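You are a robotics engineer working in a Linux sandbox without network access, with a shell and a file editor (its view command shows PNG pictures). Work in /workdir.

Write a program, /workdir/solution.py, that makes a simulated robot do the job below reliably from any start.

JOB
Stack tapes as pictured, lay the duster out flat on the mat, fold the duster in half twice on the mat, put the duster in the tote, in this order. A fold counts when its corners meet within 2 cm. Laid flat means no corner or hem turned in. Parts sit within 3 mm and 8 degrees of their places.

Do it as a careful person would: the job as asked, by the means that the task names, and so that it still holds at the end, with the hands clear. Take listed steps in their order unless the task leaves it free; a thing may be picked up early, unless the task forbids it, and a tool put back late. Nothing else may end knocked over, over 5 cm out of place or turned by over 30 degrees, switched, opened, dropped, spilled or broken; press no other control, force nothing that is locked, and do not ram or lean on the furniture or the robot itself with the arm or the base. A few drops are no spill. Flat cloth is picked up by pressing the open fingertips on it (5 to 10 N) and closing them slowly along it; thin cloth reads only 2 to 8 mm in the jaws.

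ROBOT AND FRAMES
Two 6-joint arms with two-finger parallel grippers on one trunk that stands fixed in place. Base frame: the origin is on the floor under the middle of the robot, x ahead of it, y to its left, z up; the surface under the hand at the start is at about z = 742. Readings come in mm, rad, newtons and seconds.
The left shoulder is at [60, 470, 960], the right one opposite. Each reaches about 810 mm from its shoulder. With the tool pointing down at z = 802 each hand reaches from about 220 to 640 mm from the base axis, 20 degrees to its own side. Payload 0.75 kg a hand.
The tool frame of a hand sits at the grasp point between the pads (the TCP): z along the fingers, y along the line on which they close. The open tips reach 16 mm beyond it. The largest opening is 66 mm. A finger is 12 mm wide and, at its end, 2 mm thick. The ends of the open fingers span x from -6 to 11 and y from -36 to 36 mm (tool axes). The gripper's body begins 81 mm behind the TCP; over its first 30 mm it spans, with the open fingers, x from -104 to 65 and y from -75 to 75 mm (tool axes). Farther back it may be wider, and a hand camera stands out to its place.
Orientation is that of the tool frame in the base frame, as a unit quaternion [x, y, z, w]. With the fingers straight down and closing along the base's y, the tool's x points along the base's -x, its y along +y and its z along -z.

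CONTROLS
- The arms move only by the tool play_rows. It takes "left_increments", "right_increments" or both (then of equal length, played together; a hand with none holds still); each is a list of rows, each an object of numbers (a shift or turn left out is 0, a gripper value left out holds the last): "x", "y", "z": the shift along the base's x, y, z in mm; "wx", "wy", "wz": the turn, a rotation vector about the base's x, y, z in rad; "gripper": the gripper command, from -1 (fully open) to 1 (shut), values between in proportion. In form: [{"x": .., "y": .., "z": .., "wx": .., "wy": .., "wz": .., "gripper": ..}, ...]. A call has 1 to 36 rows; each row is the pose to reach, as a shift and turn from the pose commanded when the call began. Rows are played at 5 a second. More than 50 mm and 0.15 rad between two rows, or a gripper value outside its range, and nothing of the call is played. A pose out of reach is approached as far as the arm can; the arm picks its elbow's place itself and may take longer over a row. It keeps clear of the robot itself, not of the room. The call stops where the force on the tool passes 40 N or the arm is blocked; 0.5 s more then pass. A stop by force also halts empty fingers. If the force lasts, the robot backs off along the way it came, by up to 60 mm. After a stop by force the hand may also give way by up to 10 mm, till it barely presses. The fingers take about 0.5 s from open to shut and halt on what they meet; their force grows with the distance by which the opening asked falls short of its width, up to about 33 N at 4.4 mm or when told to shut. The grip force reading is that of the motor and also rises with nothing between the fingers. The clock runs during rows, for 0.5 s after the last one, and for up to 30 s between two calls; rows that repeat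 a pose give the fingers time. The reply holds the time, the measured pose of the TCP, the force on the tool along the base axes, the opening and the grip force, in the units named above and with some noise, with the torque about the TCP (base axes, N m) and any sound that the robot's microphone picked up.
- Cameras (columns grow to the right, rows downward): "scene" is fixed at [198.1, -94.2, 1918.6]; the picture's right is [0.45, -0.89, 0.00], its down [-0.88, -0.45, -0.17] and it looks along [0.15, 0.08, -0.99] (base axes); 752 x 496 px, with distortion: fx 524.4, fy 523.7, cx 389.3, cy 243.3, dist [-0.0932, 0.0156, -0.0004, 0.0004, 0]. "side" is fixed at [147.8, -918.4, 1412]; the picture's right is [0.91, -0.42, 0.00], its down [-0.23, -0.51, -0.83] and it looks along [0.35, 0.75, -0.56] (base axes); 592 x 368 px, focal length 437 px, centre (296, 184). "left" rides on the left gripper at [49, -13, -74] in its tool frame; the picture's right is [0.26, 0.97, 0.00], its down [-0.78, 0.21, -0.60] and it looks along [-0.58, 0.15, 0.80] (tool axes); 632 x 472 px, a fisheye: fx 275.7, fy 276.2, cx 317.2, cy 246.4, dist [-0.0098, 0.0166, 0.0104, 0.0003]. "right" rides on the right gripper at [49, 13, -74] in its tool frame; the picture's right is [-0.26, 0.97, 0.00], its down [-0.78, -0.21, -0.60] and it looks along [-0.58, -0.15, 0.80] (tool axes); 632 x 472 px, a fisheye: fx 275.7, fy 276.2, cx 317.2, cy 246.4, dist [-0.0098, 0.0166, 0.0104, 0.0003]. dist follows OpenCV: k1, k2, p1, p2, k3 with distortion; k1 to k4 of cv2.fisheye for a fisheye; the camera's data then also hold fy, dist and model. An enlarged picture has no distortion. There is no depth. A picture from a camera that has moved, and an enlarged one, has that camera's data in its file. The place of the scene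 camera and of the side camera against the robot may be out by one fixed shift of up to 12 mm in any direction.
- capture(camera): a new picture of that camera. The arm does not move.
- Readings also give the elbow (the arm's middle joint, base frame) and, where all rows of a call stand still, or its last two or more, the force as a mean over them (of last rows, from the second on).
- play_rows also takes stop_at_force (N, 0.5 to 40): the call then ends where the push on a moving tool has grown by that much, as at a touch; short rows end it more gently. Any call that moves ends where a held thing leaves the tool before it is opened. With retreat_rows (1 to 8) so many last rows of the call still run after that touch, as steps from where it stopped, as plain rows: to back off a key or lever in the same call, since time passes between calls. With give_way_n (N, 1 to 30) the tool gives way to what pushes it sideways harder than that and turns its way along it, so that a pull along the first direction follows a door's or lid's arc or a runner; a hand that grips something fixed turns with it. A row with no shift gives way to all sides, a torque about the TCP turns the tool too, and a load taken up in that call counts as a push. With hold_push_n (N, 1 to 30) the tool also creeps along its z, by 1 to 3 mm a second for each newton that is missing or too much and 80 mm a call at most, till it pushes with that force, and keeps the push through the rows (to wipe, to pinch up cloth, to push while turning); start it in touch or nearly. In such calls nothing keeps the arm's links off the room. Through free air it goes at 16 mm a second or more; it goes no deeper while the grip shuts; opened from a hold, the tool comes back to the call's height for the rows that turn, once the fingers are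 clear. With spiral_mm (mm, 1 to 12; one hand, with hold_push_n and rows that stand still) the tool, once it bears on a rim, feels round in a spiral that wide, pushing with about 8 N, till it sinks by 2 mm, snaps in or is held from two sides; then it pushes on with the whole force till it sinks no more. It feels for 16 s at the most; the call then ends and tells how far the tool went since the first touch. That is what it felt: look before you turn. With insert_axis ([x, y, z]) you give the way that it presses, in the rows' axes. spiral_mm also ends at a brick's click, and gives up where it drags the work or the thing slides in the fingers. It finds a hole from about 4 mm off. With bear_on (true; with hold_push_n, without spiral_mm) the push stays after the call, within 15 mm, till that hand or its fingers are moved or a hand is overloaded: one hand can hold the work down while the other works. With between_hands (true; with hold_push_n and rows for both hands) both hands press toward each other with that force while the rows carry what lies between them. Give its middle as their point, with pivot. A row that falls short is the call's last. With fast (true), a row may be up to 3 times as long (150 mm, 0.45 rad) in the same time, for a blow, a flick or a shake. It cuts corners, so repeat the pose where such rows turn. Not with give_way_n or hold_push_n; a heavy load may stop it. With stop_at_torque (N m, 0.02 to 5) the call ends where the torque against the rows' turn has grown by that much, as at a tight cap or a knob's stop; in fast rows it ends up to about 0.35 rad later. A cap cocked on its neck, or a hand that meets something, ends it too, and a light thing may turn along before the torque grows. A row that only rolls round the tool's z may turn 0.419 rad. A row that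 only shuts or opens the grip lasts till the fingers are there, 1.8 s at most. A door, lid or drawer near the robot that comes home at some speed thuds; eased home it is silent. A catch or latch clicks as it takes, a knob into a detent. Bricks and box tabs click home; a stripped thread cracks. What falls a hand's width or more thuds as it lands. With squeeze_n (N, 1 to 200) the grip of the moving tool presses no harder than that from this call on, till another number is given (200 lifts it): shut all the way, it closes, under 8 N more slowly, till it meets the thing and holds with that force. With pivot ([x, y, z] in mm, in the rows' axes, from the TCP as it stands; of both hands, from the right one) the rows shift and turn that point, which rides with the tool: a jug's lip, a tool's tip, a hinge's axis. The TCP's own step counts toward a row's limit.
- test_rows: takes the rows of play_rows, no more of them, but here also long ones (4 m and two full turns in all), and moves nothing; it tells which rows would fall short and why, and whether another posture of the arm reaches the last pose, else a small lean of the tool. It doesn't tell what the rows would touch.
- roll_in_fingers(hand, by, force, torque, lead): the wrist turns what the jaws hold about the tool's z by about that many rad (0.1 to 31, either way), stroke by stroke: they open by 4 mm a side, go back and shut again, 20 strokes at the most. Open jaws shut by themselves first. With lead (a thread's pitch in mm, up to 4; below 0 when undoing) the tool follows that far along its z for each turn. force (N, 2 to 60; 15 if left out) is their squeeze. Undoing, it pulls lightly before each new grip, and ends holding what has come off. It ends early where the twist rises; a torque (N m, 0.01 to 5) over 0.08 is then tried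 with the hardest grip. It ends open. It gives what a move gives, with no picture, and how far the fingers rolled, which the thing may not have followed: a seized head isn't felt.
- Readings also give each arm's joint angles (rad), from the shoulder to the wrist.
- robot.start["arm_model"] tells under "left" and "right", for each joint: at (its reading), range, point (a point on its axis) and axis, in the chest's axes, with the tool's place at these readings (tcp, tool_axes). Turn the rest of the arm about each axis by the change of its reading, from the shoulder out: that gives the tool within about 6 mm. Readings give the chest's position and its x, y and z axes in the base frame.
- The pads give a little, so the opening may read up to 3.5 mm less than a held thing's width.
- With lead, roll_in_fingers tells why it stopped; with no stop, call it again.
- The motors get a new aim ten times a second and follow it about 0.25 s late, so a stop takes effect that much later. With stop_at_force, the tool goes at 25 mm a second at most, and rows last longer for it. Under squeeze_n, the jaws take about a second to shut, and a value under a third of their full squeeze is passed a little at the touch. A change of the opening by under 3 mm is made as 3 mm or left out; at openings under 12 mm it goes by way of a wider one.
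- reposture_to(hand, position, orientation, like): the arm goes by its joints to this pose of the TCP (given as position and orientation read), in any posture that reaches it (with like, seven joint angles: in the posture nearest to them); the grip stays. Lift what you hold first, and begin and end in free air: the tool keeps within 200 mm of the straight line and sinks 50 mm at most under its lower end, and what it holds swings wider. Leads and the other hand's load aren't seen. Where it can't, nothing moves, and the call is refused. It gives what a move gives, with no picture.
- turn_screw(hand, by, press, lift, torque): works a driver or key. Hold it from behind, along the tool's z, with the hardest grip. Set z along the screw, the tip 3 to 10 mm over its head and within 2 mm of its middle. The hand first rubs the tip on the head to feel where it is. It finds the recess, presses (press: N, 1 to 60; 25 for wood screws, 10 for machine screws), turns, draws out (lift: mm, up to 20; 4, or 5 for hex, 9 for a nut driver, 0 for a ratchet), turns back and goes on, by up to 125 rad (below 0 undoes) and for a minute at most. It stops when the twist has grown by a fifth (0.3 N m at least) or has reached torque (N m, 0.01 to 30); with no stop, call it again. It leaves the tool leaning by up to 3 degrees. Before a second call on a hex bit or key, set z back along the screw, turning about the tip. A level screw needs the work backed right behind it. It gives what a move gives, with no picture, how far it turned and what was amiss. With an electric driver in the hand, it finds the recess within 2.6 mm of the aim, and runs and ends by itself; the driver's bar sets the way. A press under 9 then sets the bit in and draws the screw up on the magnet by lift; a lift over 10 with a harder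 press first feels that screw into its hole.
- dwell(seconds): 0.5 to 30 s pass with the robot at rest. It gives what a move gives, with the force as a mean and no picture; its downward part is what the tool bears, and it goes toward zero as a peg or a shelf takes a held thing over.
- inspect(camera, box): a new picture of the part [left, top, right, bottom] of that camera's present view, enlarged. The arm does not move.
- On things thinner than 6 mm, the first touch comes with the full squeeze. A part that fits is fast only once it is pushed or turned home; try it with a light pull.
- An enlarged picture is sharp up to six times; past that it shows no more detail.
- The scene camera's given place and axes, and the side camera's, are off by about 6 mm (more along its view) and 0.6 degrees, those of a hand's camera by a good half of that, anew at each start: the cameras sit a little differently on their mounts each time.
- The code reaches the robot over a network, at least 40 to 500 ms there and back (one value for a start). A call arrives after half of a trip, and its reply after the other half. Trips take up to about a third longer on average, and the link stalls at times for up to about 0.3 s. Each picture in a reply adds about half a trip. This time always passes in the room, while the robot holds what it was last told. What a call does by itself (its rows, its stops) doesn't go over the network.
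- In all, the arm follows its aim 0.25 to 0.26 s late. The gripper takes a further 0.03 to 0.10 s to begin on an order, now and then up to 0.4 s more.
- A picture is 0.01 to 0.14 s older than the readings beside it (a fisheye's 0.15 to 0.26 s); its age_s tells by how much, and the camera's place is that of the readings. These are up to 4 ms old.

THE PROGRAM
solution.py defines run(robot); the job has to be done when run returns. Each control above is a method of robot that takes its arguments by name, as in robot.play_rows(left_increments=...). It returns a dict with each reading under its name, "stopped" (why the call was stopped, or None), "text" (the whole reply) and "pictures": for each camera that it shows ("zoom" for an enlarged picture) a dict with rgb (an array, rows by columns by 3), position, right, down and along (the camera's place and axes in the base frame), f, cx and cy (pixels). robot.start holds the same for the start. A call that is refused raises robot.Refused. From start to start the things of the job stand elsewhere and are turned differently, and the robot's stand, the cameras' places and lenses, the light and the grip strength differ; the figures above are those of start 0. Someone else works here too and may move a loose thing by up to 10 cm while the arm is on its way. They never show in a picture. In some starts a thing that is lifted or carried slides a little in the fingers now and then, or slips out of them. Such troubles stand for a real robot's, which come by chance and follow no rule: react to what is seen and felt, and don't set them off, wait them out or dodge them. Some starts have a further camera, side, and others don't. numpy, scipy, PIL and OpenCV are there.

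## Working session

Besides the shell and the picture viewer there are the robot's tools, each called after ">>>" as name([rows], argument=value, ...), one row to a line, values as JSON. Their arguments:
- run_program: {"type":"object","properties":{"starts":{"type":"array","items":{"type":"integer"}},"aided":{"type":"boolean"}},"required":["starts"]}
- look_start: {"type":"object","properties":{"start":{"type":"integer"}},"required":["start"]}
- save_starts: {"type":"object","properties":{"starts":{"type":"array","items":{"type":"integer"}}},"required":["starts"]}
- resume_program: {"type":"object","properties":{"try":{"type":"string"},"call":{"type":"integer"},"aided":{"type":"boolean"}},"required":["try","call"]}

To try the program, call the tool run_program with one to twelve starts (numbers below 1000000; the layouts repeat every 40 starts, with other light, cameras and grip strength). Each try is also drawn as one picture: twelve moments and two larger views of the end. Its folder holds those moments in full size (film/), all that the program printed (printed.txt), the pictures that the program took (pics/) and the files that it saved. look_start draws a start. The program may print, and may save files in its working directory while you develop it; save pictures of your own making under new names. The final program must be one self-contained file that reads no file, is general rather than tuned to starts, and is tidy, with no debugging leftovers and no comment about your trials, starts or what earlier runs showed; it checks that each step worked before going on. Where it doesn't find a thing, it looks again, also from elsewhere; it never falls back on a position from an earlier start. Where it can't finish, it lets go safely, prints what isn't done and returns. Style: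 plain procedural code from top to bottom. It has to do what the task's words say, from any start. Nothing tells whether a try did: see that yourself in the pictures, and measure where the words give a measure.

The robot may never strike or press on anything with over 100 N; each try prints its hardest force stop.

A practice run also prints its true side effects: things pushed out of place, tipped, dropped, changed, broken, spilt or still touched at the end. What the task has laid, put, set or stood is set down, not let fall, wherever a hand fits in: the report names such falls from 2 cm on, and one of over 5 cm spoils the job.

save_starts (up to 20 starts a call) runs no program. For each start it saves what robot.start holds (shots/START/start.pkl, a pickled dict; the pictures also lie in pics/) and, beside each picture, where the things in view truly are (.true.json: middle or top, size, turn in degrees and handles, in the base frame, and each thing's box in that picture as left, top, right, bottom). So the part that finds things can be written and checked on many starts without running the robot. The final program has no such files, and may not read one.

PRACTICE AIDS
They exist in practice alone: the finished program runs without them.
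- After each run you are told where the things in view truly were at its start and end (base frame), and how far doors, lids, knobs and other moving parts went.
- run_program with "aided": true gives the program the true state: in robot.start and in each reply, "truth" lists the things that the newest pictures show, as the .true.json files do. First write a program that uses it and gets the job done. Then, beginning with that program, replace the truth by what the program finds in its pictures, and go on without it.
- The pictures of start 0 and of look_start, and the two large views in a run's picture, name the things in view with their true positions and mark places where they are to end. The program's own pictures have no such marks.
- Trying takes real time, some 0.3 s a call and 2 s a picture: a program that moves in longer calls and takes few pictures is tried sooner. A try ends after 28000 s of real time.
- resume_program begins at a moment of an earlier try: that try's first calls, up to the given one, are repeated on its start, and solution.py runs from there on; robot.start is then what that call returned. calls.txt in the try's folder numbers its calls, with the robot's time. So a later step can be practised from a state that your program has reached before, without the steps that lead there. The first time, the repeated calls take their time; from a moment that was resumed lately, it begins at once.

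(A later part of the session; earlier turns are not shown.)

```bash
cd /workdir && cat src/f_cloth.py src/g_grip.py
```

```text
# ---------------------------------------------------------------- seeing the duster

def yellowness(colours):
    red, green, blue = np.moveaxis(colours, -1, 0)
    return (np.minimum(red, 1.15 * green) - blue) / (np.maximum(red, green) + 20) * (green > 0.5 * red)


def cloth_outline(pic, middle, half, z=MAT_Z + 2, least_area=6000):
    """The outline of the largest yellow patch, anticlockwise with a point every mm, or None."""
    colours, origin = plan_view(pic, middle, half, z, 1.0)
    mask = (smooth(yellowness(colours), 0.8) > 0.3).astype(np.uint8)
    mask = cv2.morphologyEx(mask, cv2.MORPH_OPEN, np.ones((3, 3), np.uint8))
    contours = cv2.findContours(mask, cv2.RETR_EXTERNAL, cv2.CHAIN_APPROX_NONE)[0]
    if not contours or max(map(cv2.contourArea, contours)) < least_area:
        return None
    points = max(contours, key=cv2.contourArea)[:, 0, ::-1] + origin
    if cv2.contourArea(points.astype(np.float32), True) < 0:
        points = points[::-1]
    points = gaussian_filter1d(points, 1.2, axis=0, mode="wrap")
    closed = np.vstack([points, points[:1]])
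    run = np.r_[0, np.cumsum(norm(np.diff(closed, axis=0)))]
    return np.column_stack([np.interp(np.arange(0, run[-1], 1.0), run, closed[:, i]) for i in (0, 1)])


def see_duster(idle=HANDS):
    """Take the idle hands out of the view; a close picture of the duster and its outline."""
    park(idle)
    for camera in ("scene", "scene", "left", "right"):
        rough = cloth_outline(look(camera), on_mat(0, 60), (280, 600))
        if rough is None:
            continue
        middle = (rough.min(0) + rough.max(0)) / 2
        radius = norm(rough - middle).max() + 25
        pic = look_closely(at(middle, MAT_Z), radius)
        outline = cloth_outline(pic, middle, radius)
        if outline is not None:
            log_cloth(pic, outline)  # DEV
            return pic, outline
    raise Unfinished("the duster was not found")


def openness(outline):
    """The share of the whole duster's area that the outline holds."""
    return cv2.contourArea(outline.astype(np.float32)) / DUSTER_SIDE ** 2


def angles_along(outline, span):
    """The inner angle at each point of the outline, between the points span mm before and after it."""
    before, after = np.roll(outline, span, 0) - outline, np.roll(outline, -span, 0) - outline
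    return (bearing(before.T) - bearing(after.T)) % (2 * np.pi)


def hem_likeness(pic, outline):
    """How much each point of the outline looks like a bare hem, from 0 to 1.

    Unlike most folds a hem runs straight, has no shading along its rim and cuts the twill at 45 degrees."""
    inward = across(unit(np.roll(outline, -6, 0) - np.roll(outline, 6, 0)).T).T
    places = outline[:, None] + np.arange(2, 21)[:, None] * inward[:, None]
    pixels = project(pic, np.insert(places.reshape(-1, 2), 2, MAT_Z + 2, axis=1)).reshape(places.shape)
    strip = np.log(np.nan_to_num(sample(pic["rgb"][..., :2].sum(2, dtype=float), pixels)) + 5)
    shading = np.ptp(gaussian_filter1d(strip[:, :9], 6, axis=0, mode="wrap"), axis=1)
    ripple = (smooth(strip, 1) - smooth(strip, 3))[:, 1:]
    ripple /= np.sqrt(smooth(ripple ** 2, 4) + 0.005 ** 2)
    run, depth = np.indices(ripple.shape)
    waves = [np.exp(2j * np.pi * (run + slope * depth) / TWILL_PITCH) for slope in (-1, 1)]
    twill = np.max([abs(gaussian_filter1d((ripple * wave).mean(1), 13, mode="wrap")) for wave in waves], axis=0)
    bend = angles_along(outline, 10) - np.pi
    return gaussian_filter1d(np.exp(-(shading / 0.065) ** 2 - (bend / 0.35) ** 2) * np.minimum(twill / 0.16, 1), 5, mode="wrap")


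def stretch(outline, first, last):
    """The part of the outline from one index to another."""
    return np.roll(outline, -first, 0)[:(last - first) % len(outline) + 1]


def bulge(points):
    """How far points stray from the line between the first and the last."""
    return abs((points - points[0]) @ across(unit(points[-1] - points[0]))).max()


def fit_box(outline):
    """The corners, anticlockwise, where the four main sides of a roughly oblong outline meet."""
    corners = cv2.boxPoints(cv2.minAreaRect(outline.astype(np.float32))).astype(float)
    corners = corners if cv2.contourArea(corners.astype(np.float32), True) > 0 else corners[::-1]
    for _ in range(2):
        ends = [norm(outline - corner).argmin() for corner in corners]
        lines = []
        for first, last in zip(ends, np.roll(ends, -1)):
            side = stretch(outline, first, last)
            side = side[len(side) // 7:len(side) - len(side) // 7]
            if len(side) < 20:
                return corners
            lines.append(cv2.fitLine(side.astype(np.float32), cv2.DIST_HUBER, 0, 0.01, 0.01).reshape(2, 2))
        for k in range(4):
            (way, point), (next_way, next_point) = lines[k - 1], lines[k]
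            if abs(across(next_way) @ way) > 0.5:
                corners[k] = point + way * (across(next_way) @ (next_point - point)) / (across(next_way) @ way)
    return corners


def depths_in(outline, corners):
    """How deep each point of the outline lies within the polygon with these corners."""
    return np.array([cv2.pointPolygonTest(corners.astype(np.float32), (float(x), float(y)), True) for x, y in outline])


def box_misfit(outline, corners):
    """How far the outline stays from each corner, and how far it strays from the sides."""
    return np.array([norm(outline - corner).min() for corner in corners]), abs(depths_in(outline, corners)).max()


def from_mat(points):
    """Places in the mat's own axes."""
    middle, yaw = state["mat"]
    return (np.asarray(points)[..., :2] - middle) @ np.array([heading(yaw), across(heading(yaw))]).T


def sides_of(corners):
    return norm(np.roll(corners, -1, 0) - corners)


def overhang(points):
    """How far points lie outside the mat."""
    return (abs(from_mat(points)) - MAT_HALF).max()


def lies_flat(outline, tolerance):
    """Whether the outline is the whole square on the mat, with every corner out."""
    corners = fit_box(outline)
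    gaps, stray = box_misfit(outline, corners)
    note('flat? open %.3f' % openness(outline), 'sides', sides_of(corners), 'gaps', gaps, 'stray %.1f' % stray, 'at', from_mat(corners).round().tolist())  # DEV
    return (openness(outline) > 0.98 - tolerance / 600 and sides_of(corners).min() > DUSTER_SIDE - 4 - 0.6 * tolerance
            and max(*gaps, stray) < tolerance and overhang(corners) < 14)


def weave_at(pic, corner, axes, reach, z):
    """The cloth's fine speckle round a corner, a pixel a mm along two axes from -reach to 50 + reach."""
    steps = np.arange(-reach, 50 + reach, 0.5)
    places = corner + steps[:, None, None] * axes[0] + steps[None, :, None] * axes[1]
    pixels = project(pic, np.insert(places.reshape(-1, 2), 2, z, axis=1)).reshape(places.shape).astype(np.float32)
    colours = cv2.remap(pic["rgb"].astype(np.float32), pixels, None, cv2.INTER_LINEAR)
    shade = smooth(np.log(colours[..., :2].sum(2) + 5), 1.0)[::2, ::2]
    cloth = cv2.erode((yellowness(colours)[::2, ::2] > 0.3).astype(np.float32), np.ones((5, 5), np.uint8))
    return np.clip(shade - smooth(shade * cloth, 2.2) / np.maximum(smooth(cloth, 2.2), 1e-3), -0.03, 0.03) * cloth


def inward_axes(corners, index):
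    """The directions of the two sides that leave a box's corner, at right angles."""
    first = unit(unit(corners[(index + 1) % 4] - corners[index]) - across(unit(corners[index - 1] - corners[index])))
    return np.array([first, across(first)])


def note_weave(outline):
    """Note the speckle at the flat duster's corners, by which they are known when they lie on other layers."""
    corners = fit_box(outline)
    weaves = [weave_at(look_closely(at(corners[i] + 25 * inward_axes(corners, i).sum(0), MAT_Z), 65), corners[i], inward_axes(corners, i), 0, MAT_Z + 2)
              for i in np.argsort(from_mat(corners)[:, 0])]
    state["weave"] = dict(near=weaves[:2], far=weaves[2:])


def top_corner(outline, towards, hem, z):
    """Where the top layer has a corner of the flat duster's near or far hem, at the outline's corner that lies towards a bearing; or None."""
    corners, reach = fit_box(outline), 36
    index = np.argmax(corners @ heading(towards))
    corner, axes = corners[index], inward_axes(corners, index)
    pic = look_closely(at(corner + 25 * axes.sum(0), MAT_Z), 75)
    best = (0.0,)
    for angle in np.radians(np.arange(-15, 16, 3)):
        turned = axes @ np.array([heading(angle), across(heading(angle))])
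        view = weave_at(pic, corner, turned, reach, z)
        for weave in state["weave"][hem] + [weave.T for weave in state["weave"][hem]]:
            score = cv2.matchTemplate(view[10:, 10:], np.ascontiguousarray(weave[10:, 10:]), cv2.TM_CCORR_NORMED)
            if score.max() > best[0]:
                best = score.max(), corner + (np.array(np.unravel_index(score.argmax(), score.shape)) - reach) @ turned
                r, c = np.unravel_index(score.argmax(), score.shape); fine = cv2.matchTemplate(view[r:r + 28, c:c + 28], np.ascontiguousarray(weave[4:24, 4:24]), cv2.TM_CCORR_NORMED).max()  # DEV
    keep_pic('p_top', pic, corner=corner, axes=axes, weave=state['weave'], hem=hem); note('top corner', hem, 'score %.2f fine %.2f' % (best[0], fine), from_mat(best[1]), 'box', from_mat(corner))  # DEV
    return best[1] if best[0] > 0.33 else None


# ---------------------------------------------------------------- taking hold of the duster

def clear_of_body(pose):
    """Whether the gripper keeps clear of the plate on which the arms stand."""
    points = pose[0] + GRIPPER_HULL @ pose[1].T
    return not ((points[:, 0] < BODY_FRONT_X + 18) & (points[:, 2] < BODY_TOP_Z + 12)).any()


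def parting_lean(span):
    """How far two hands lean toward each other so that their bodies keep apart with the fingertips span apart."""
    return np.interp(span, (120, 240), (0.55, 0))


def keep_apart(left, right):
    """Whether the grippers at these poses leave a gap between them."""
    axis = at(unit((left[0] - right[0])[:2]), 0)
    return ((left[0] + GRIPPER_HULL @ left[1].T) @ axis).min() > ((right[0] + GRIPPER_HULL @ right[1].T) @ axis).max() + 8


def nearest():
    """The least x on the mat at which a hem can be taken, clear of the robot's body and of the mat's rim."""
    return max(-154, BODY_FRONT_X + 105 - state["mat"][0][0])


def spot_at(outline, index, freedom=0.8):
    """A place just inside the outline, the bearing that leads inward there, and how far a grip may turn from it."""
    point, before, after = (outline[(index + step) % len(outline)] for step in (0, -28, 28))
    inward = across(unit(unit(after - point) + unit(point - before)))
    return point + (17 if freedom > 0.6 else 10) * inward, bearing(inward), freedom


def plan_grip(hand, outline, spot, inside=HEM_SPAN / 2 - GRIP_MARGIN, least=0.0):
    """The best way for the hand to take the cloth at a spot: (cost, place, rotation, inward direction), or None.

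    The place lies inside mm within the edge, and the hand leans by least or more."""
    anchor, middle, freedom = spot
    polygon, options = outline.astype(np.float32), []
    for angle in middle + np.linspace(-freedom, freedom, 9):
        way = heading(angle)
        depth = next((d for d in range(40) if cv2.pointPolygonTest(polygon, tuple(anchor - d * way), False) < 0), 40)
        place = anchor + (inside - depth) * way
        yaw = outward(hand, place) + wrap(angle + np.pi / 2 - outward(hand, place), np.pi)
        lean = least_lean(hand, at(place, MAT_Z), yaw, most=0.72, spare=12)
        lean = lean if lean is None else max(lean, least)
        on_table = from_mat(place)[0] > -MAT_HALF[0] - 5
        if lean is not None and on_table and clear_of_body(tip_pose(at(place, MAT_Z), turn(at(-0.08 * across(way), 0)) @ tool(yaw, lean))):
            options.append((lean + 0.4 * abs(angle - middle), place, tool(yaw, lean), way))
    return min(options, key=lambda option: option[0]) if options else None


def holds_cloth(hands):
    return all(0.4 < grip_width(hand) < 20 for hand in hands)


def roll_of(hand):
    """The slope of the line between the two fingertips."""
    return np.arcsin(where(hand)[1][2, 1])


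def press(rolls, push, rows=3):
    """Press the fingertips on the cloth at these slopes; returns each hand's slope and height."""
    paths = {}
    for hand, roll in rolls.items():
        place, rotation = aimed(hand)
        axis = unit(np.cross(rotation[:, 1], UP))
        paths[hand] = [tip_pose(place + rotation @ TIP, turn(np.clip(roll - roll_of(hand), -0.14, 0.14) * axis) @ rotation)] * rows
    play(paths, hold_push_n=push, insert_axis=[0, 0, -1])
    return {hand: np.array([roll_of(hand), tip(hand)[2]]) for hand in rolls}


def bed_fingers(hands, push=7.0):
    """Rock the pressing hands to find the slope at which they sink lowest, where both fingertips bear."""
    rolls = {hand: 0.0 for hand in hands}
    press(rolls, push, 7)
    for _ in range(2):
        up, down = (press({hand: rolls[hand] + rock for hand in hands}, push) for rock in (0.065, -0.065))
        shifts = {hand: (up[hand][0] + down[hand][0]) / 2 - (up[hand][1] - down[hand][1]) / grip_width(hand) - rolls[hand] for hand in hands}
        rolls = {hand: rolls[hand] + np.clip(shifts[hand], -0.07, 0.07) for hand in hands}
        note('bed', {h: (np.degrees([up[h][0], down[h][0], rolls[h]]).round(1).tolist(), round(float(up[h][1]), 2), round(float(down[h][1]), 2)) for h in hands})  # DEV
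        if max(map(abs, shifts.values())) < 0.04:
            break
    for _ in range(3):
        press(rolls, push)
        if max(abs(roll_of(hand) - rolls[hand]) for hand in hands) < 0.01:
            break


def hover(grips, opening):
    """Bring the fingertips over their places (hand: (xy, rotation))."""
    routes = {}
    for hand, (xy, rotation) in grips.items():
        above = at(xy - 90 * rotation[:2, 2], MAT_Z + 150)
        routes[hand] = [leaning(hand, above, rotation), leaning(hand, at(xy, MAT_Z + 60), rotation)]
    return move(routes, rest=1, widths={hand: opening for hand in grips})


def touch_down(grips):
    """Lower the fingertips onto their places (hand: (xy, rotation)) and bed them; tells whether they got there."""
    for height in (32, 15, 1):
        for hand in grips:
            trust_reading(hand)
        if not move({hand: [tip_pose(at(xy, MAT_Z + height), rotation)] for hand, (xy, rotation) in grips.items()}, step=12):
            return False
    for hand in grips: show(hand, 'near %s' % (tip(hand) - at(grips[hand][0], MAT_Z)))  # DEV
    bed_fingers(grips)
    return True


def shut_and_lift(hands):
    """Shut the fingers and raise the hands clear; tells whether every hand has the cloth."""
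    set_grip({hand: 0.0 for hand in hands}, 1)
    move({hand: [leaning(hand, aimed(hand)[0] + aimed(hand)[1] @ TIP + 45 * UP, aimed(hand)[1])] for hand in hands}, step=12, rest=1)
    for hand in hands:
        trust_reading(hand)
        show(hand, 'lifted')  # DEV
    return holds_cloth(hands)


def pinch_up(hands):
    """Close the pressing fingers slowly, which gathers the top layer, and lift."""
    for _ in range(4):
        start = max(map(grip_width, hands)) - 4
        openings = np.linspace(max(start, 12), 12, max(1, round((start - 7) / 5)))
        if play({hand: [aimed(hand)] * len(openings) for hand in hands}, {hand: openings for hand in hands}):
            break
        play({hand: [aimed(hand)] * 4 for hand in hands}, hold_push_n=7, insert_axis=[0, 0, -1])
    for hand in hands: show(hand, 'pinched')  # DEV
    return shut_and_lift(hands)


def outer_finger(hand, way):
    """The tip of the finger that lies against the direction way."""
    closing = where(hand)[1][:, 1]
    return tip(hand) - np.sign(closing[:2] @ way) * grip_width(hand) / 2 * closing


def scissor(ways, travels, steps):
    """Press with each hand's finger that lies against its direction and move it by the hand's travel.

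    Each step gives the share of that travel, the opening and the roll that lifts the other finger."""
    starts = {hand: (outer_finger(hand, way), where(hand)[1]) for hand, way in ways.items()}
    trace = {hand: [] for hand in ways}  # DEV
    for share, opening, roll in steps:
        paths = {}
        for hand, way in ways.items():
            start, rotation = starts[hand]
            rolled = turn(at(-roll * across(way), 0)) @ rotation
            finger = at(start[:2] + share * travels[hand], outer_finger(hand, way)[2])
            paths[hand] = [leaning(hand, finger + np.sign(rolled[:2, 1] @ way) * opening / 2 * rolled[:, 1], rolled)] * 3
        play(paths, {hand: opening for hand in ways}, hold_push_n=4, insert_axis=[0, 0, -1])
        for hand, way in ways.items(): d = outer_finger(hand, way) - starts[hand][0]; e = d[:2] - share * travels[hand]; trace[hand].append('%.0f/%.0f/%.0f' % (e @ way, e @ across(way), d[2]))  # DEV
    note('swept', {h: ' '.join(t) for h, t in trace.items()})  # DEV


def sweep_up(inward, span=HEM_SPAN):
    """While one finger pins the cloth, the other sweeps up every layer of its edge (hand: direction into the cloth); then lift."""
    scissor(inward, {hand: (span - 8) * way for hand, way in inward.items()}, line((0, span, 0), (1, 12, 0.12), 6))
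    return shut_and_lift(inward)


def take(plans, sweep=None):
    """Carry out planned grips (hand: plan), by a pinch or by a sweep that wide; tells whether every hand has the cloth."""
    grips = {hand: plan[1:3] for hand, plan in plans.items()}
    note('take', {h: (from_mat(p[1]).round().tolist(), round(float(np.degrees(bearing(p[3])))), round(float(norm(tilt_of(p[2]))), 2)) for h, p in plans.items()}, sweep)  # DEV
    held = (hover(grips, sweep or HEM_SPAN) and touch_down(grips)
            and (sweep_up({hand: plan[3] for hand, plan in plans.items()}, sweep) if sweep else pinch_up(plans)))
    state["missed"] = [] if held else state["missed"] + [plan[1] for plan in plans.values()]
    return held


def shifted(hand, by, height):
    """The hand's pose with the fingertips moved by a plane vector and set to a height over the mat."""
    place, rotation = aimed(hand)
    return tip_pose(at((place + rotation @ TIP)[:2] + by, MAT_Z + height), rotation)


def slide(goals):
    """Draw the top layer along under the pressing fingertips until they are at goals (hand: xy)."""
    for _ in range(4):
        rest = {hand: goal - tip(hand)[:2] for hand, goal in goals.items()}
        longest = max(map(norm, rest.values()))
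        if longest < 2:
            break
        shares = np.minimum(np.arange(1, longest / 6 + 2) * 6 / longest, 1)
        if not play({hand: [shifted(hand, share * rest[hand], tip(hand)[2] - MAT_Z) for share in shares] for hand in goals},
                    hold_push_n=DEV.get('push', 3), insert_axis=[0, 0, -1]):
            break


def come_down(grips, ways):
    """Bring the shut fingertips down on places (hand: (xy, rotation)), aslant along ways; tells whether they got there."""
    for height, lead in ((50, 7), (24, 7), (13, 7), (2, 0)):
        over = {hand: (xy - lead * unit(ways[hand]), rotation) for hand, (xy, rotation) in grips.items()}
        if not (hover(over, 0) if height == 50 else move({hand: [tip_pose(at(xy, MAT_Z + height), rotation)] for hand, (xy, rotation) in over.items()}, 8)):
            return False
        for hand in grips:
            trust_reading(hand, height > 20)
    return True


def pat(grips, draws, goals):
    """Flatten the cloth at places (hand: (xy, rotation)) with shut fingers, then draw these spots to goals.

    The fingertips first go on by draws (hand: plane vector), so that a curled edge trails behind them."""
    if not come_down(grips, draws):
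        return
    play({hand: [aimed(hand)] * 3 for hand in grips}, hold_push_n=DEV.get('push', 3), insert_axis=[0, 0, -1])
    landed = {hand: tip(hand)[:2] - grips[hand][0] for hand in grips}
    z0 = {hand: round(tip(hand)[2] - MAT_Z, 1) for hand in grips}  # DEV
    slide({hand: grips[hand][0] + landed[hand] + draws[hand] for hand in grips})
    z1 = {hand: round(tip(hand)[2] - MAT_Z, 1) for hand in grips}  # DEV
    for hand in grips: snap(hand, 'pat', (190, 110, 450, 310)) if DEV.get('patpics') else 0  # DEV
    slide({hand: goals[hand] + landed[hand] for hand in grips})
    for hand in grips: note('patted', hand, 'landed', landed[hand], 'miss', tip(hand)[:2] - goals[hand] - landed[hand], 'z', z0[hand], z1[hand], round(tip(hand)[2] - MAT_Z, 1))  # DEV
    move({hand: [shifted(hand, 0, 50)] for hand in grips}, 15)


def hand_yaw(hand):
    """The hand's yaw, counted from its arm's bearing so that it tells how far the wrist is wound."""
    place, rotation = aimed(hand)
    return outward(hand, place) + wrap(yaw_of(rotation) - outward(hand, place))


def carry(routes, yaws, step=25.0, rest=0):
    """Take the fingertips through points (hand: list), turning the hands evenly to yaws; tells whether they still hold."""
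    poses = {}
    for hand, points in routes.items():
        start = hand_yaw(hand)
        poses[hand] = []
        for index, point in enumerate(points):
            twist = np.clip(start + (index + 1) / len(points) * (yaws[hand] - start) - outward(hand, point), -2.6, 2.6)
            gap = (routes.get(OTHER[hand], points)[index] - point)[:2]
            rotation = tool(outward(hand, point) + twist, parting_lean(norm(gap)) * (len(routes) > 1), bearing(gap))
            poses[hand].append(leaning(hand, point, rotation))
    move(poses, step, rest)
    return holds_cloth(routes)


def release(hands=HANDS):
    """Open the fingers slowly and draw the hands back, up and apart."""
    openings = np.linspace(14, 30, 3)
    play({hand: [aimed(hand)] * len(openings) for hand in hands}, {hand: openings for hand in hands})
    routes = {}
    for hand in hands:
        place, rotation = aimed(hand)
        point = place + rotation @ TIP
        away = 45 * unit((point - tip(OTHER[hand]))[:2]) * (len(hands) > 1)
        routes[hand] = [leaning(hand, point + 60 * UP, rotation), leaning(hand, point + at(away - 70 * rotation[:2, 2], 130), rotation)]
    move(routes, 20)


def give_up(hands=HANDS):
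    """Set down whatever the hands still hold and let go of it."""
    note('GIVE UP', {h: grip_width(h) for h in hands})  # DEV
    holding = [hand for hand in hands if 0.3 < grip_width(hand) < 20 and tip(hand)[2] > MAT_Z + 15]
    empty = [hand for hand in hands if hand not in holding]
    if empty:
        release(empty)
    if holding:
        park(empty)
        middle = np.mean([tip(hand) for hand in holding], axis=0)
        shift = at((on_mat(nearest() + 80, 0)[0], 0) - middle[:2], 0) * (middle[2] > MAT_Z + 100)
        carry({hand: [tip(hand) + shift, at(tip(hand) + shift, MAT_Z + 18)] for hand in holding}, {hand: hand_yaw(hand) for hand in holding})
        release(holding)
    return False
```

```bash
cd /workdir && cat src/h_spread.py src/dev.py; cat seq.sh t.sh mk.sh
```

```text
# ---------------------------------------------------------------- laying the duster flat

def hem_spot(outline, index):
    return spot_at(outline, index, 0.45)


def first_plan(hand, outline, merit, least, spot=hem_spot, top_only=False):
    """The hand's grip at the best point of the outline that it reaches and whose merit passes least, or None."""
    for place in state["missed"]:
        merit = merit - 0.4 * (norm(outline - place) < 35)
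    for index in 5 * np.argsort(-merit[::5]):
        if merit[index] < least:
            break
        plan = plan_grip(hand, outline, spot(outline, index), HEM_SPAN / 2 + (5 if top_only else -GRIP_MARGIN))
        if plan:
            note('choose', hand, 'merit %.2f of %.2f' % (merit[index], merit.max()))  # DEV
            return plan
    return None


def loose_end(hand, outline, hems, top_only=False):
    """A grip on a bare hem beside a corner, or else at the end that sticks out most; or None."""
    square = np.exp(-((angles_along(outline, 16) - 1.65) / 0.4) ** 2)
    corner = square * np.sqrt(np.roll(hems, 20) * np.roll(hems, -20))
    beside = np.max([np.roll(corner, sense * step) for sense in (-1, 1) for step in range(INSET - 6, INSET + 3)], axis=0)
    out = norm(outline - outline.mean(0))
    return (first_plan(hand, outline, np.sqrt(hems * beside) * (0.5 + out / 400), 0.3, top_only=top_only)
            or first_plan(hand, outline, out / 200 + 0.25 * square, -1, spot_at, top_only))


def fetch(plan):
    """The right hand draws the duster to where the left one reaches it."""
    if not take({"right": plan}):
        return give_up(["right"])
    goal = at((on_mat(nearest() + 55, 0)[0], 90), MAT_Z + 10)
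    carry({"right": [tip("right") + 160 * UP, goal + 160 * UP, goal]}, {"right": outward("right", goal)})
    release(["right"])


def trail_left(yaw):
    """The left hand hangs the duster up and trails it down leftward, which lays its lowest part bare."""
    start = at((on_mat(nearest() + 60, 0)[0], max(-140, on_mat(0, -185)[1])), MAT_Z + 420)
    end = at(start[:2] + (0, 550), MAT_Z + 22)
    top = at(tip("left")[:2] + 0.45 * (start - tip("left"))[:2], MAT_Z + 460)
    if not carry({"left": line(tip("left"), top, 4) + line(top, start, 4)}, {"left": yaw}, 35, 5):
        return False
    bend = start + (0, 130, -45)
    return carry({"left": line(start, bend, 2) + line(bend, end, 6)}, {"left": yaw}, 25, 1)


def open_out(plan):
    """Hold the duster by two hems and trail it down doubled askew, which lays a whole hem bare."""
    if not take({"left": plan}):
        return give_up(["left"])
    yaws = sorted((0.0, -2.7), key=lambda yaw: abs(yaw - hand_yaw("left"))) + [-1.3]
    for yaw, least in zip(yaws, (0.45, 0.35, 0.15)):
        if not trail_left(yaw):
            return give_up(["left"])
        DEV['tag'] = 'T%.1f' % yaw  # DEV
        pic, outline = see_duster(["right"])
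        DEV['tag'] = ''  # DEV
        apart = norm(outline - tip("left")[:2])
        note('tail %.0f' % apart.max())  # DEV
        if apart.max() < 0.9 * DUSTER_SIDE:
            break
        merit = hem_likeness(pic, outline) * np.interp(apart, (180, 250, 350, 410), (0, 1, 1, 0.35))
        second = first_plan("right", outline, merit, least)
        if second and take({"right": second}):
            return spread(False, True)
        if second:
            give_up(["right"])
            park(["right"])
    release(["left"])


def pull(hand):
    """The force across the arm's plane, where the joints' friction hardly shows."""
    force = np.array(state["reading"].get(hand + "_mean force", state["reading"][hand + "_wrist_force"]))
    return -SIDE[hand] * force[:2] @ across(heading(outward(hand, tip(hand))))


def carry_both(stops, span, yaws, step=25.0, rest=0):
    """Take the hands, span apart across the mat, through stops (x and y on the mat, height)."""
    return carry({hand: [at(on_mat(x, y + SIDE[hand] * span / 2), MAT_Z + height) for x, y, height in stops] for hand in HANDS},
                 yaws, step, rest)


def spread(by_hem, away):
    """Lift the duster with both hands, draw it taut and trail it down over the mat, toward the robot or away from it."""
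    held = (tip("left") - tip("right"))[:2]
    middle, span = (tip("left") + tip("right"))[:2] / 2, norm(held) - 6
    swing = wrap(state["mat"][1] + np.pi / 2 - bearing(held))
    yaws = {hand: hand_yaw(hand) + swing for hand in HANDS}
    free = DUSTER_SIDE - 20
    side = np.clip(-state["mat"][0][1], -12, 12) if by_hem else max(25, 20 - state["mat"][0][1])
    high = on_mat(-60, side)
    routes = {hand: [at(middle + share ** 2 * (high - middle) + SIDE[hand] * span / 2 * heading(bearing(held) + swing * share ** 2),
                        MAT_Z + (free + 30) * min(1, 1.3 * share)) for share in np.linspace(0.15, 1, 7)] for hand in HANDS}
    if not carry(routes, yaws, 30, 3):
        return give_up()
    while span < 1.45 * DUSTER_SIDE and pull("left") + pull("right") < 2.5 and holds_cloth(HANDS):
        note('  span', round(span), round(norm(tip('left') - tip('right')), 1), 'pull %.1f %.1f' % (pull('left'), pull('right')), grip_width('left'), grip_width('right'))  # DEV
        span += 9
        carry_both([(-60, side, free + 30)], span, yaws, 30, 2)
    span = norm(tip("left") - tip("right")) - 3
    note('taut', round(span), 'away', away, 'swing %.2f' % swing, 'pull %.1f %.1f' % (pull('left'), pull('right')))  # DEV
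    near = nearest() + TAB
    if away:
        end = near + min(DUSTER_SIDE, DUSTER_SIDE ** 2 / (span + INSET)) - 2 * TAB
        approach = [(-222, side, free + 30), (-222, side, end - near - 10)]
        trail = [(-120, side, end - near - 35), (end - 25, side, 32)]
    else:
        end = near
        approach = [(205, side, free + 30), (195, side, free + 8)]
        trail = [(85, side, free - 25), (end + 25, side, 32)]
    if not carry_both(approach, span, yaws, 25, 3):
        return give_up()
    for hand in HANDS:
        trust_reading(hand, 0.5)
    carry_both(trail, span, yaws, 22)
    for hand in HANDS:
        trust_reading(hand)
    carry_both([(end, side, 14)], span, yaws, 12, 1)
    for hand in HANDS: show(hand, 'down %s' % from_mat(tip(hand)))  # DEV
    release()


def hem_grips(outline, hems):
    """Grips for both hands, far apart on one straight hem, or None."""
    count, options, plans = len(outline), [], {}
    flaws = 1.5 * np.maximum(abs(angles_along(outline, INSET + 6) - np.pi), 0.3) ** 2 - 0.3 * hems
    for place in state["missed"]:
        flaws += 0.25 * (norm(outline - place) < 16)
    for first in range(0, count, 5):
        for last in np.arange(first + 170, first + 280, 5) % count:
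            hem = stretch(outline, first, last)
            length, likeness = norm(hem[-1] - hem[0]), stretch(hems, first, last).mean()
            if 0.9 * len(hem) < length < DUSTER_SIDE - 2 * INSET + 6 and likeness > 0.38 and bulge(hem) < 24:
                facing = across(unit(hem[-1] - hem[0]))[0]
                options.append((length / 200 + likeness + 0.15 * facing - flaws[first] - flaws[last], first, last))
    for merit, first, last in sorted(options, reverse=True):
        if merit < 1.4:
            break
        lean = round(parting_lean(norm(outline[first] - outline[last])), 1)
        for ends in ((first, last), (last, first)):
            if abs(wrap(bearing(outline[ends[0]] - outline[ends[1]]) - np.pi / 2)) < 1.9:
                for hand, index in zip(HANDS, ends):
                    if (hand, index, lean) not in plans:
                        plans[hand, index, lean] = plan_grip(hand, outline, hem_spot(outline, index), least=lean)
                pair = [plans[hand, index, lean] for hand, index in zip(HANDS, ends)]
                if all(pair) and keep_apart(*(tip_pose(at(plan[1], MAT_Z), plan[2]) for plan in pair)):
                    note('hem merit %.2f of %.2f' % (merit, max(options)[0]), 'length %.0f' % norm(outline[first] - outline[last]), 'like %.2f' % stretch(hems, first, last).mean())  # DEV
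                    return dict(zip(HANDS, pair))
    note('no hem', max(options, default=None))  # DEV
    return None


def pat_dent(outline, treated):
    """Pat out the deepest dent of the outline that was not treated twice; tells whether there was one."""
    depths = depths_in(outline, fit_box(outline))
    depths *= sum((norm(outline - place) < 25 for place in treated), np.zeros(len(outline))) < 2
    index = depths.argmax()
    plans = {hand: plan_grip(hand, outline, spot_at(outline, index, 0.3), 17) for hand in HANDS}
    plans = sorted(((plan, hand) for hand, plan in plans.items() if plan), key=lambda option: option[0][0])
    if depths[index] < 7.5 or not plans:
        return False
    (_, place, rotation, way), hand = plans[0]
    treated.append(outline[index])
    note('PAT', 'pat', hand, outline[index].round().tolist(), 'depth %.1f %.1f' % (depths[index], depths[index]), 'lean %.2f' % norm(tilt_of(rotation)))  # DEV
    pat({hand: (place, rotation)}, {hand: np.clip(2 * depths[index], 12, 26) * way}, {hand: place - 5 * way})
    return True


def near_hem_is_clean(outline):
    """Whether the hem that faces the robot lies whole, straight and where both hands reach it upright."""
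    ends = near_end(outline)
    first, last = (norm(outline - ends[hand]).argmin() for hand in HANDS)
    return (max(norm(outline - corner).min() for corner in ends.values()) < 11 and bulge(stretch(outline, first, last)) < 16
            and abs(norm(ends["left"] - ends["right"]) - DUSTER_SIDE) < 22 and abs(hem_yaw(ends)) < 0.4
            and all(nearest() - 22 < from_mat(corner)[0] < nearest() + 70 for corner in ends.values()))


def lay_flat():
    """Open the duster step by step until it lies flat on the mat; its outline."""
    rounds, spreads, touch_ups, patted, respread_last = 0, 0, 0, [], False
    for _ in range(DEV.get('steps', 40)):
        pic, outline = see_duster()
        if time.time() - DEV['t0'] > DEV.get('limit', 1e9): break  # DEV
        if lies_flat(outline, 30) and len(patted) < 5 and pat_dent(outline, patted):
            continue
        if lies_flat(outline, 12 + 3 * touch_ups):
            return outline
        hems, nearly, patted = hem_likeness(pic, outline), openness(outline) > 0.85, []
        respread_last = openness(outline) > 0.8 and not respread_last and near_hem_is_clean(outline)
        if respread_last:
            note('ACTION', 'respread')  # DEV
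            respread(outline)
            continue
        plans = spreads < (5 if nearly else 3) and hem_grips(outline, hems)
        note('ACTION', 'hem' if plans else 'open')  # DEV
        if plans:
            spreads, touch_ups = spreads + 1, touch_ups + nearly
            if take(plans):
                spread(True, (outline.mean(0) - tip("right")[:2]) @ across((tip("left") - tip("right"))[:2]) > 0)
            else:
                give_up()
            continue
        rounds, spreads = rounds + 1, 0
        plan = loose_end("left", outline, hems, rounds % 4 == 0)
        if plan:
            open_out(plan)
        elif loose_end("right", outline, hems):
            fetch(loose_end("right", outline, hems))
        else:
            break
    raise Unfinished("the duster could not be laid flat")


# ---------------------------------------------------------------- DEV ONLY
import time, pickle, sys, traceback, os
np.set_printoptions(suppress=True, linewidth=200, precision=1)
DEV = {'t0': time.time(), 'n': 0, 'truth': {}, 'log': None}
def note(*a):
    if DEV['log'] is None: DEV['log'] = open('notes.txt', 'w')
    print('[%d %.0fs %.0fr]' % (DEV['n'], state['reading'].get('time_s', 0), time.time() - DEV['t0']), *a, file=DEV['log'], flush=True)
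class Spy:
    def __init__(s, r): s.r = r; s.start = r.start; s.Refused = r.Refused
    def __getattr__(s, n):
        f = getattr(s.r, n)
        def g(**k):
            DEV['n'] += 1
            r = f(**k)
            for t in r.get('truth') or []:
                DEV['truth'][t['name'] + ('_box' if t['name'] == 'tote' and 'centre' in t else '')] = t
            if r.get('stopped'): note('stopped:', r['stopped'])
            extra = [l for l in r['text'].split('\n') if not l.startswith(('left_', 'right_', 'chest', 'time_s', 'taken', 'stopped')) and 'times; it' not in l and 'joints allow' not in l and 'stops so far' not in l]
            if extra: note('said:', ' | '.join(extra))
            return r
        return g
def show(hand, tag=''):
    r = state['reading']; p, R = where(hand); a = aimed(hand)
    note(tag, hand, 'tip', tip(hand), 'lag', p - a[0], np.degrees(turn_between(a[1], R)), 'F', r.get(hand + '_mean force', r[hand + '_wrist_force']), 'w', grip_width(hand), 'gf', r[hand + '_grip_force'])
def true_to_world(p):
    m = DEV['truth']['mat']; p = np.array(p, float)
    return at(on_mat(*(p[:2] - m['top'][:2])), p[2])
def true_corners():
    return np.array([true_to_world(p) for p in DEV['truth']['duster']['own_corners']])
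def keep(name, obj):
    pickle.dump(obj, open(name + '.pkl', 'wb'))
def keep_pic(name, pic, **k):
    q = {a: b for a, b in pic.items() if a != 'rgb'}; q['png'] = cv2.imencode('.png', pic['rgb'])[1]
    keep('%03d_%s' % (DEV['n'], name), dict(pic=q, truth=dict(DEV['truth']), mat=state.get('mat'), **k))
def keep_state(name='state'):
    st = {k: v for k, v in state.items() if k not in ('robot', 'reading', 'views', 'fingers')}
    st['views'] = {h: [{a: b for a, b in p.items() if a != 'rgb'} for p in state['views'][h]] for h in HANDS}
    st['fingers'] = {h: ({a: b for a, b in p.items() if a != 'rgb'}, e) for h, (p, e) in state['fingers'].items()}
    keep('%03d_%s' % (DEV['n'], name), (st, DEV['truth'], DEV['n']))
def load_state(robot, path):
    st, tr, n = pickle.load(open(path, 'rb')); state['missed'] = []; state['cut'] = {}; state.update(st); state['robot'] = robot; state['reading'] = robot.start; DEV['truth'] = tr; DEV['n'] = n
def cal_report():
    note('mat', state['mat'][0], np.degrees(state['mat'][1]), 'true', DEV['truth'].get('mat', {}).get('top'), 'scene', state['scene_pose'][0] - given_pose(state['scene'])[0], np.degrees(turn_between(given_pose(state['scene'])[1], state['scene_pose'][1])))
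    for h in HANDS:
        e = state['errors'][h]
        ms = [edge_misfit(p, p['edge'], hand_camera_pose(p, e)) for p in state['views'][h]]
        p, ed = state['fingers'][h]
        note(h, np.degrees(e[:9]), e[9:15], np.degrees(e[15:]), [(len(m), round(float(np.median(abs(m))), 2)) for m in ms], 'fing %.2f' % np.median(abs(edge_misfit(p, ed, mounted(camera_in_tool(p), e)))))


def guarded(f):
    def g(robot):
        try: f(Spy(robot))
        except Exception as e:
            note(traceback.format_exc()); print('EXC', repr(e), traceback.extract_tb(e.__traceback__)[-1][1:3])
    return g
def log_cloth(pic, outline):
    if 'duster' in DEV['truth']:
        keep_pic('cloth', pic, outline=outline, corners=true_corners(), tag=DEV.get('tag'))
        note('cloth open %.2f' % openness(outline), DEV['truth']['duster']['lies_open'], np.c_[from_mat(true_corners()), true_corners()[:, 2]].round().astype(int).tolist())
    else:
        keep_pic('cloth', pic, outline=outline, tag=DEV.get('tag')); note('cloth open %.2f' % openness(outline))
    keep_state()
def log_pinch(hand, grip):
    note('pinch', hand, from_mat(grip[0]), 'off', tip(hand) - at(grip[0], MAT_Z), 'lean %.2f' % norm(tilt_of(where(hand)[1])), 'w', grip_width(hand))
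def snap(hand, tag, box=(200, 70, 460, 270)):
    keep_pic('p_' + tag, dict(state['robot'].inspect(camera=hand, box=list(box))['pictures']['zoom']))
def named_corners(o):
    c = fit_box(o); m = from_mat(c) - from_mat(c).mean(0)
    return {k: c[np.argmax(m @ v)] for k, v in dict(nl=(-1, 1), nr=(-1, -1), fl=(1, 1), fr=(1, -1)).items()}
def probe(poses):
    args = {}
    for h, pose in poses.items():
        pose = as_read(h, pose); place, rot = state['aim'][h]
        args[h + '_increments'] = [dict(zip(("x", "y", "z", "wx", "wy", "wz"), np.r_[pose[0] - place, turn_between(rot, pose[1])].tolist()))]
    return state['robot'].r.test_rows(**args)['text'][:230].replace('\n', ' | ')
def short_end(o):
    c = fit_box(o); sides = [(c[k], c[k - 1]) for k in range(4) if norm(c[k] - c[k - 1]) < 230]
    a, b = min(sides, key=lambda s: s[0][0] + s[1][0])
    return dict(left=a, right=b) if a[1] > b[1] else dict(left=b, right=a)
def variant():
    p = '/workdir/tmp/variant'; k = int(open(p).read()); open(p, 'w').write(str(k + 1)); return k
def tc(tag=''):
    look('scene'); c = true_corners()
    note(tag, np.c_[from_mat(c), c[:, 2]].round().astype(int).tolist(), 'spread %.0f' % norm(c[:, None] - c[None]).max())
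def zoom_corners(tag):
    c = true_corners()
    done = []
    for p in c:
        if all(norm(p - q) > 60 for q in done):
            done.append(p); keep_pic('p_' + tag, look_closely(at(p, MAT_Z), 55), corners=c)
def pairs():
    c = true_corners(); m = np.c_[from_mat(c), c[:, 2]]
    k = min(([(0, 1), (3, 2)], [(0, 3), (1, 2)]), key=lambda ps: sum(norm(c[a] - c[b]) for a, b in ps))
    note('PAIRS', [((m[a] - m[b]).round().tolist(), round(float(norm(c[a] - c[b])))) for a, b in k], c[:, 2].tolist())
def f1_report(tag):
    look('scene'); c = true_corners(); m = np.c_[c[:, :2] @ fold_axes().T, c[:, 2] - 743]
    top = DEV['top']; bot = [i for i in range(4) if i not in top]
    L2, L3 = sorted(top, key=lambda i: -m[i, 0]); L1, L4 = sorted(bot, key=lambda i: -m[i, 0]); DEV['L'] = [L1, L2, L3, L4]; DEV.pop('axes', 0)
    note('REP', tag, '2-1', (m[L2] - m[L1])[:2].round(), 'z', m[[L1, L2], 2].round(), '3-4', (m[L3] - m[L4])[:2].round(), 'z', m[[L4, L3], 2].round(), 'pairs %.0f %.0f' % (norm(m[L2] - m[L1]), norm(m[L3] - m[L4])))
def f2_report(tag):
    look('scene'); c = true_corners(); m = np.c_[c[:, :2] @ fold_axes(c).T, c[:, 2] - 743][DEV['L']]
    note('REP', tag, ' '.join('(%3.0f %3.0f %2.0f)' % (*(p - m[0])[:2], p[2]) for p in m[1:]), 'z1 %.0f' % m[0, 2], 'all %.0f' % norm(m[:, None] - m[None]).max(), 'at', from_mat(c[DEV['L'][0]]).round())
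def mark_top():
    look('scene'); DEV['top'] = list(np.argsort(-true_corners()[:, 2])[:2])
def fold_axes(c=None):
    if c is not None and 'axes' in DEV: return DEV['axes']
    s = SIDE[open_hand()]; a = heading(s * FOLD_SKEW)
    if c is not None and from_mat(c)[:, 1].mean() < -200: a = heading(state['tote'][1] - DEV.get('sense', 1) * np.pi / 2)
    return np.array([a, s * across(a)])
def held_report(tag):
    look('scene'); c = true_corners()[DEV['L']]; h = open_hand(); way = heading(held_hem()[1]); ax = np.array([way, SIDE[h] * across(way)])
    note('REP', tag, 'from tip', [np.r_[ax @ (p - tip(h))[:2], p[2] - tip(h)[2]].round().astype(int).tolist() for p in c], 'span %.0f' % norm(tip('left') - tip('right')), [grip_width(h) for h in HANDS])
#!/bin/bash
# seq.sh RUN : one line a start
for d in runs/$1_*; do echo -n "${d#runs/???_start}: "; grep -E "cloth open|ACTION|tail|taut|GIVE|stopped|FLAT|REP (F1|F2|END)|F. ok|PAT|RELAND" $d/notes.txt | grep -v "the held" | sed -E -e 's/^\[([0-9]*)[^]]*\] /\1|/; s/([0-9]*)\|cloth open 0?([0-9.]*).*/\2@\1/; s/^[0-9]*\|//; s/ACTION //; s/taut ([0-9]*) away (.).*/S\1\2/; s/tail /t/; s/GIVE UP.*/GU/; s/stopped: stopped in row [0-9]* \((.)[a-z ]*\): (the held|.{12}).*/<\1 \2>/; s/REP F1.*pairs ([0-9]*) ([0-9]*)/F1:\1,\2/; s/REP (F2|END).*all ([0-9]*).*/\1:\2/; s/(FLAT) \[\[.*spread /\1:/; s/(F.) ok (.).*/\1\2/; s/PAT (.).*depth [0-9.]* ([0-9]*).*/\1\2/' | tr '\n' ' '; echo; done
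#!/bin/bash
# t.sh N : notes and pictures of the newest N fold trials
cd /workdir; date; ds=$(ls -d runs/* | tail -n $1)
for d in $ds; do echo $d; grep -E "${G:-VARI|hold|GIVE|stopped: .*(force|block)|said|REP|miss|Error|RELAND|draw |behind|folded|corner (l|r)}" $d/notes.txt | sed -e 's/^\[\([0-9]*\)[^]]*\]/\1/; s/array(//g; s/ at \[\[.*//' | cut -c1-${CUT:-150}; done
python3 v.py ${2:-6} ${3:-260} $(for d in $ds; do (ls $d/*.pkl | grep -E "${P:-p_held|p_low|p_a|p_b.p|p_top|p_drawn}"; ls $d/*cloth.pkl | sed -n ${C:-2,3}p) | sort; done)
#!/bin/bash
cd /workdir; cat src/[a-z]_*.py src/dev.py ${1:-exp.py} > solution.py; python3 -m py_compile solution.py; date
```

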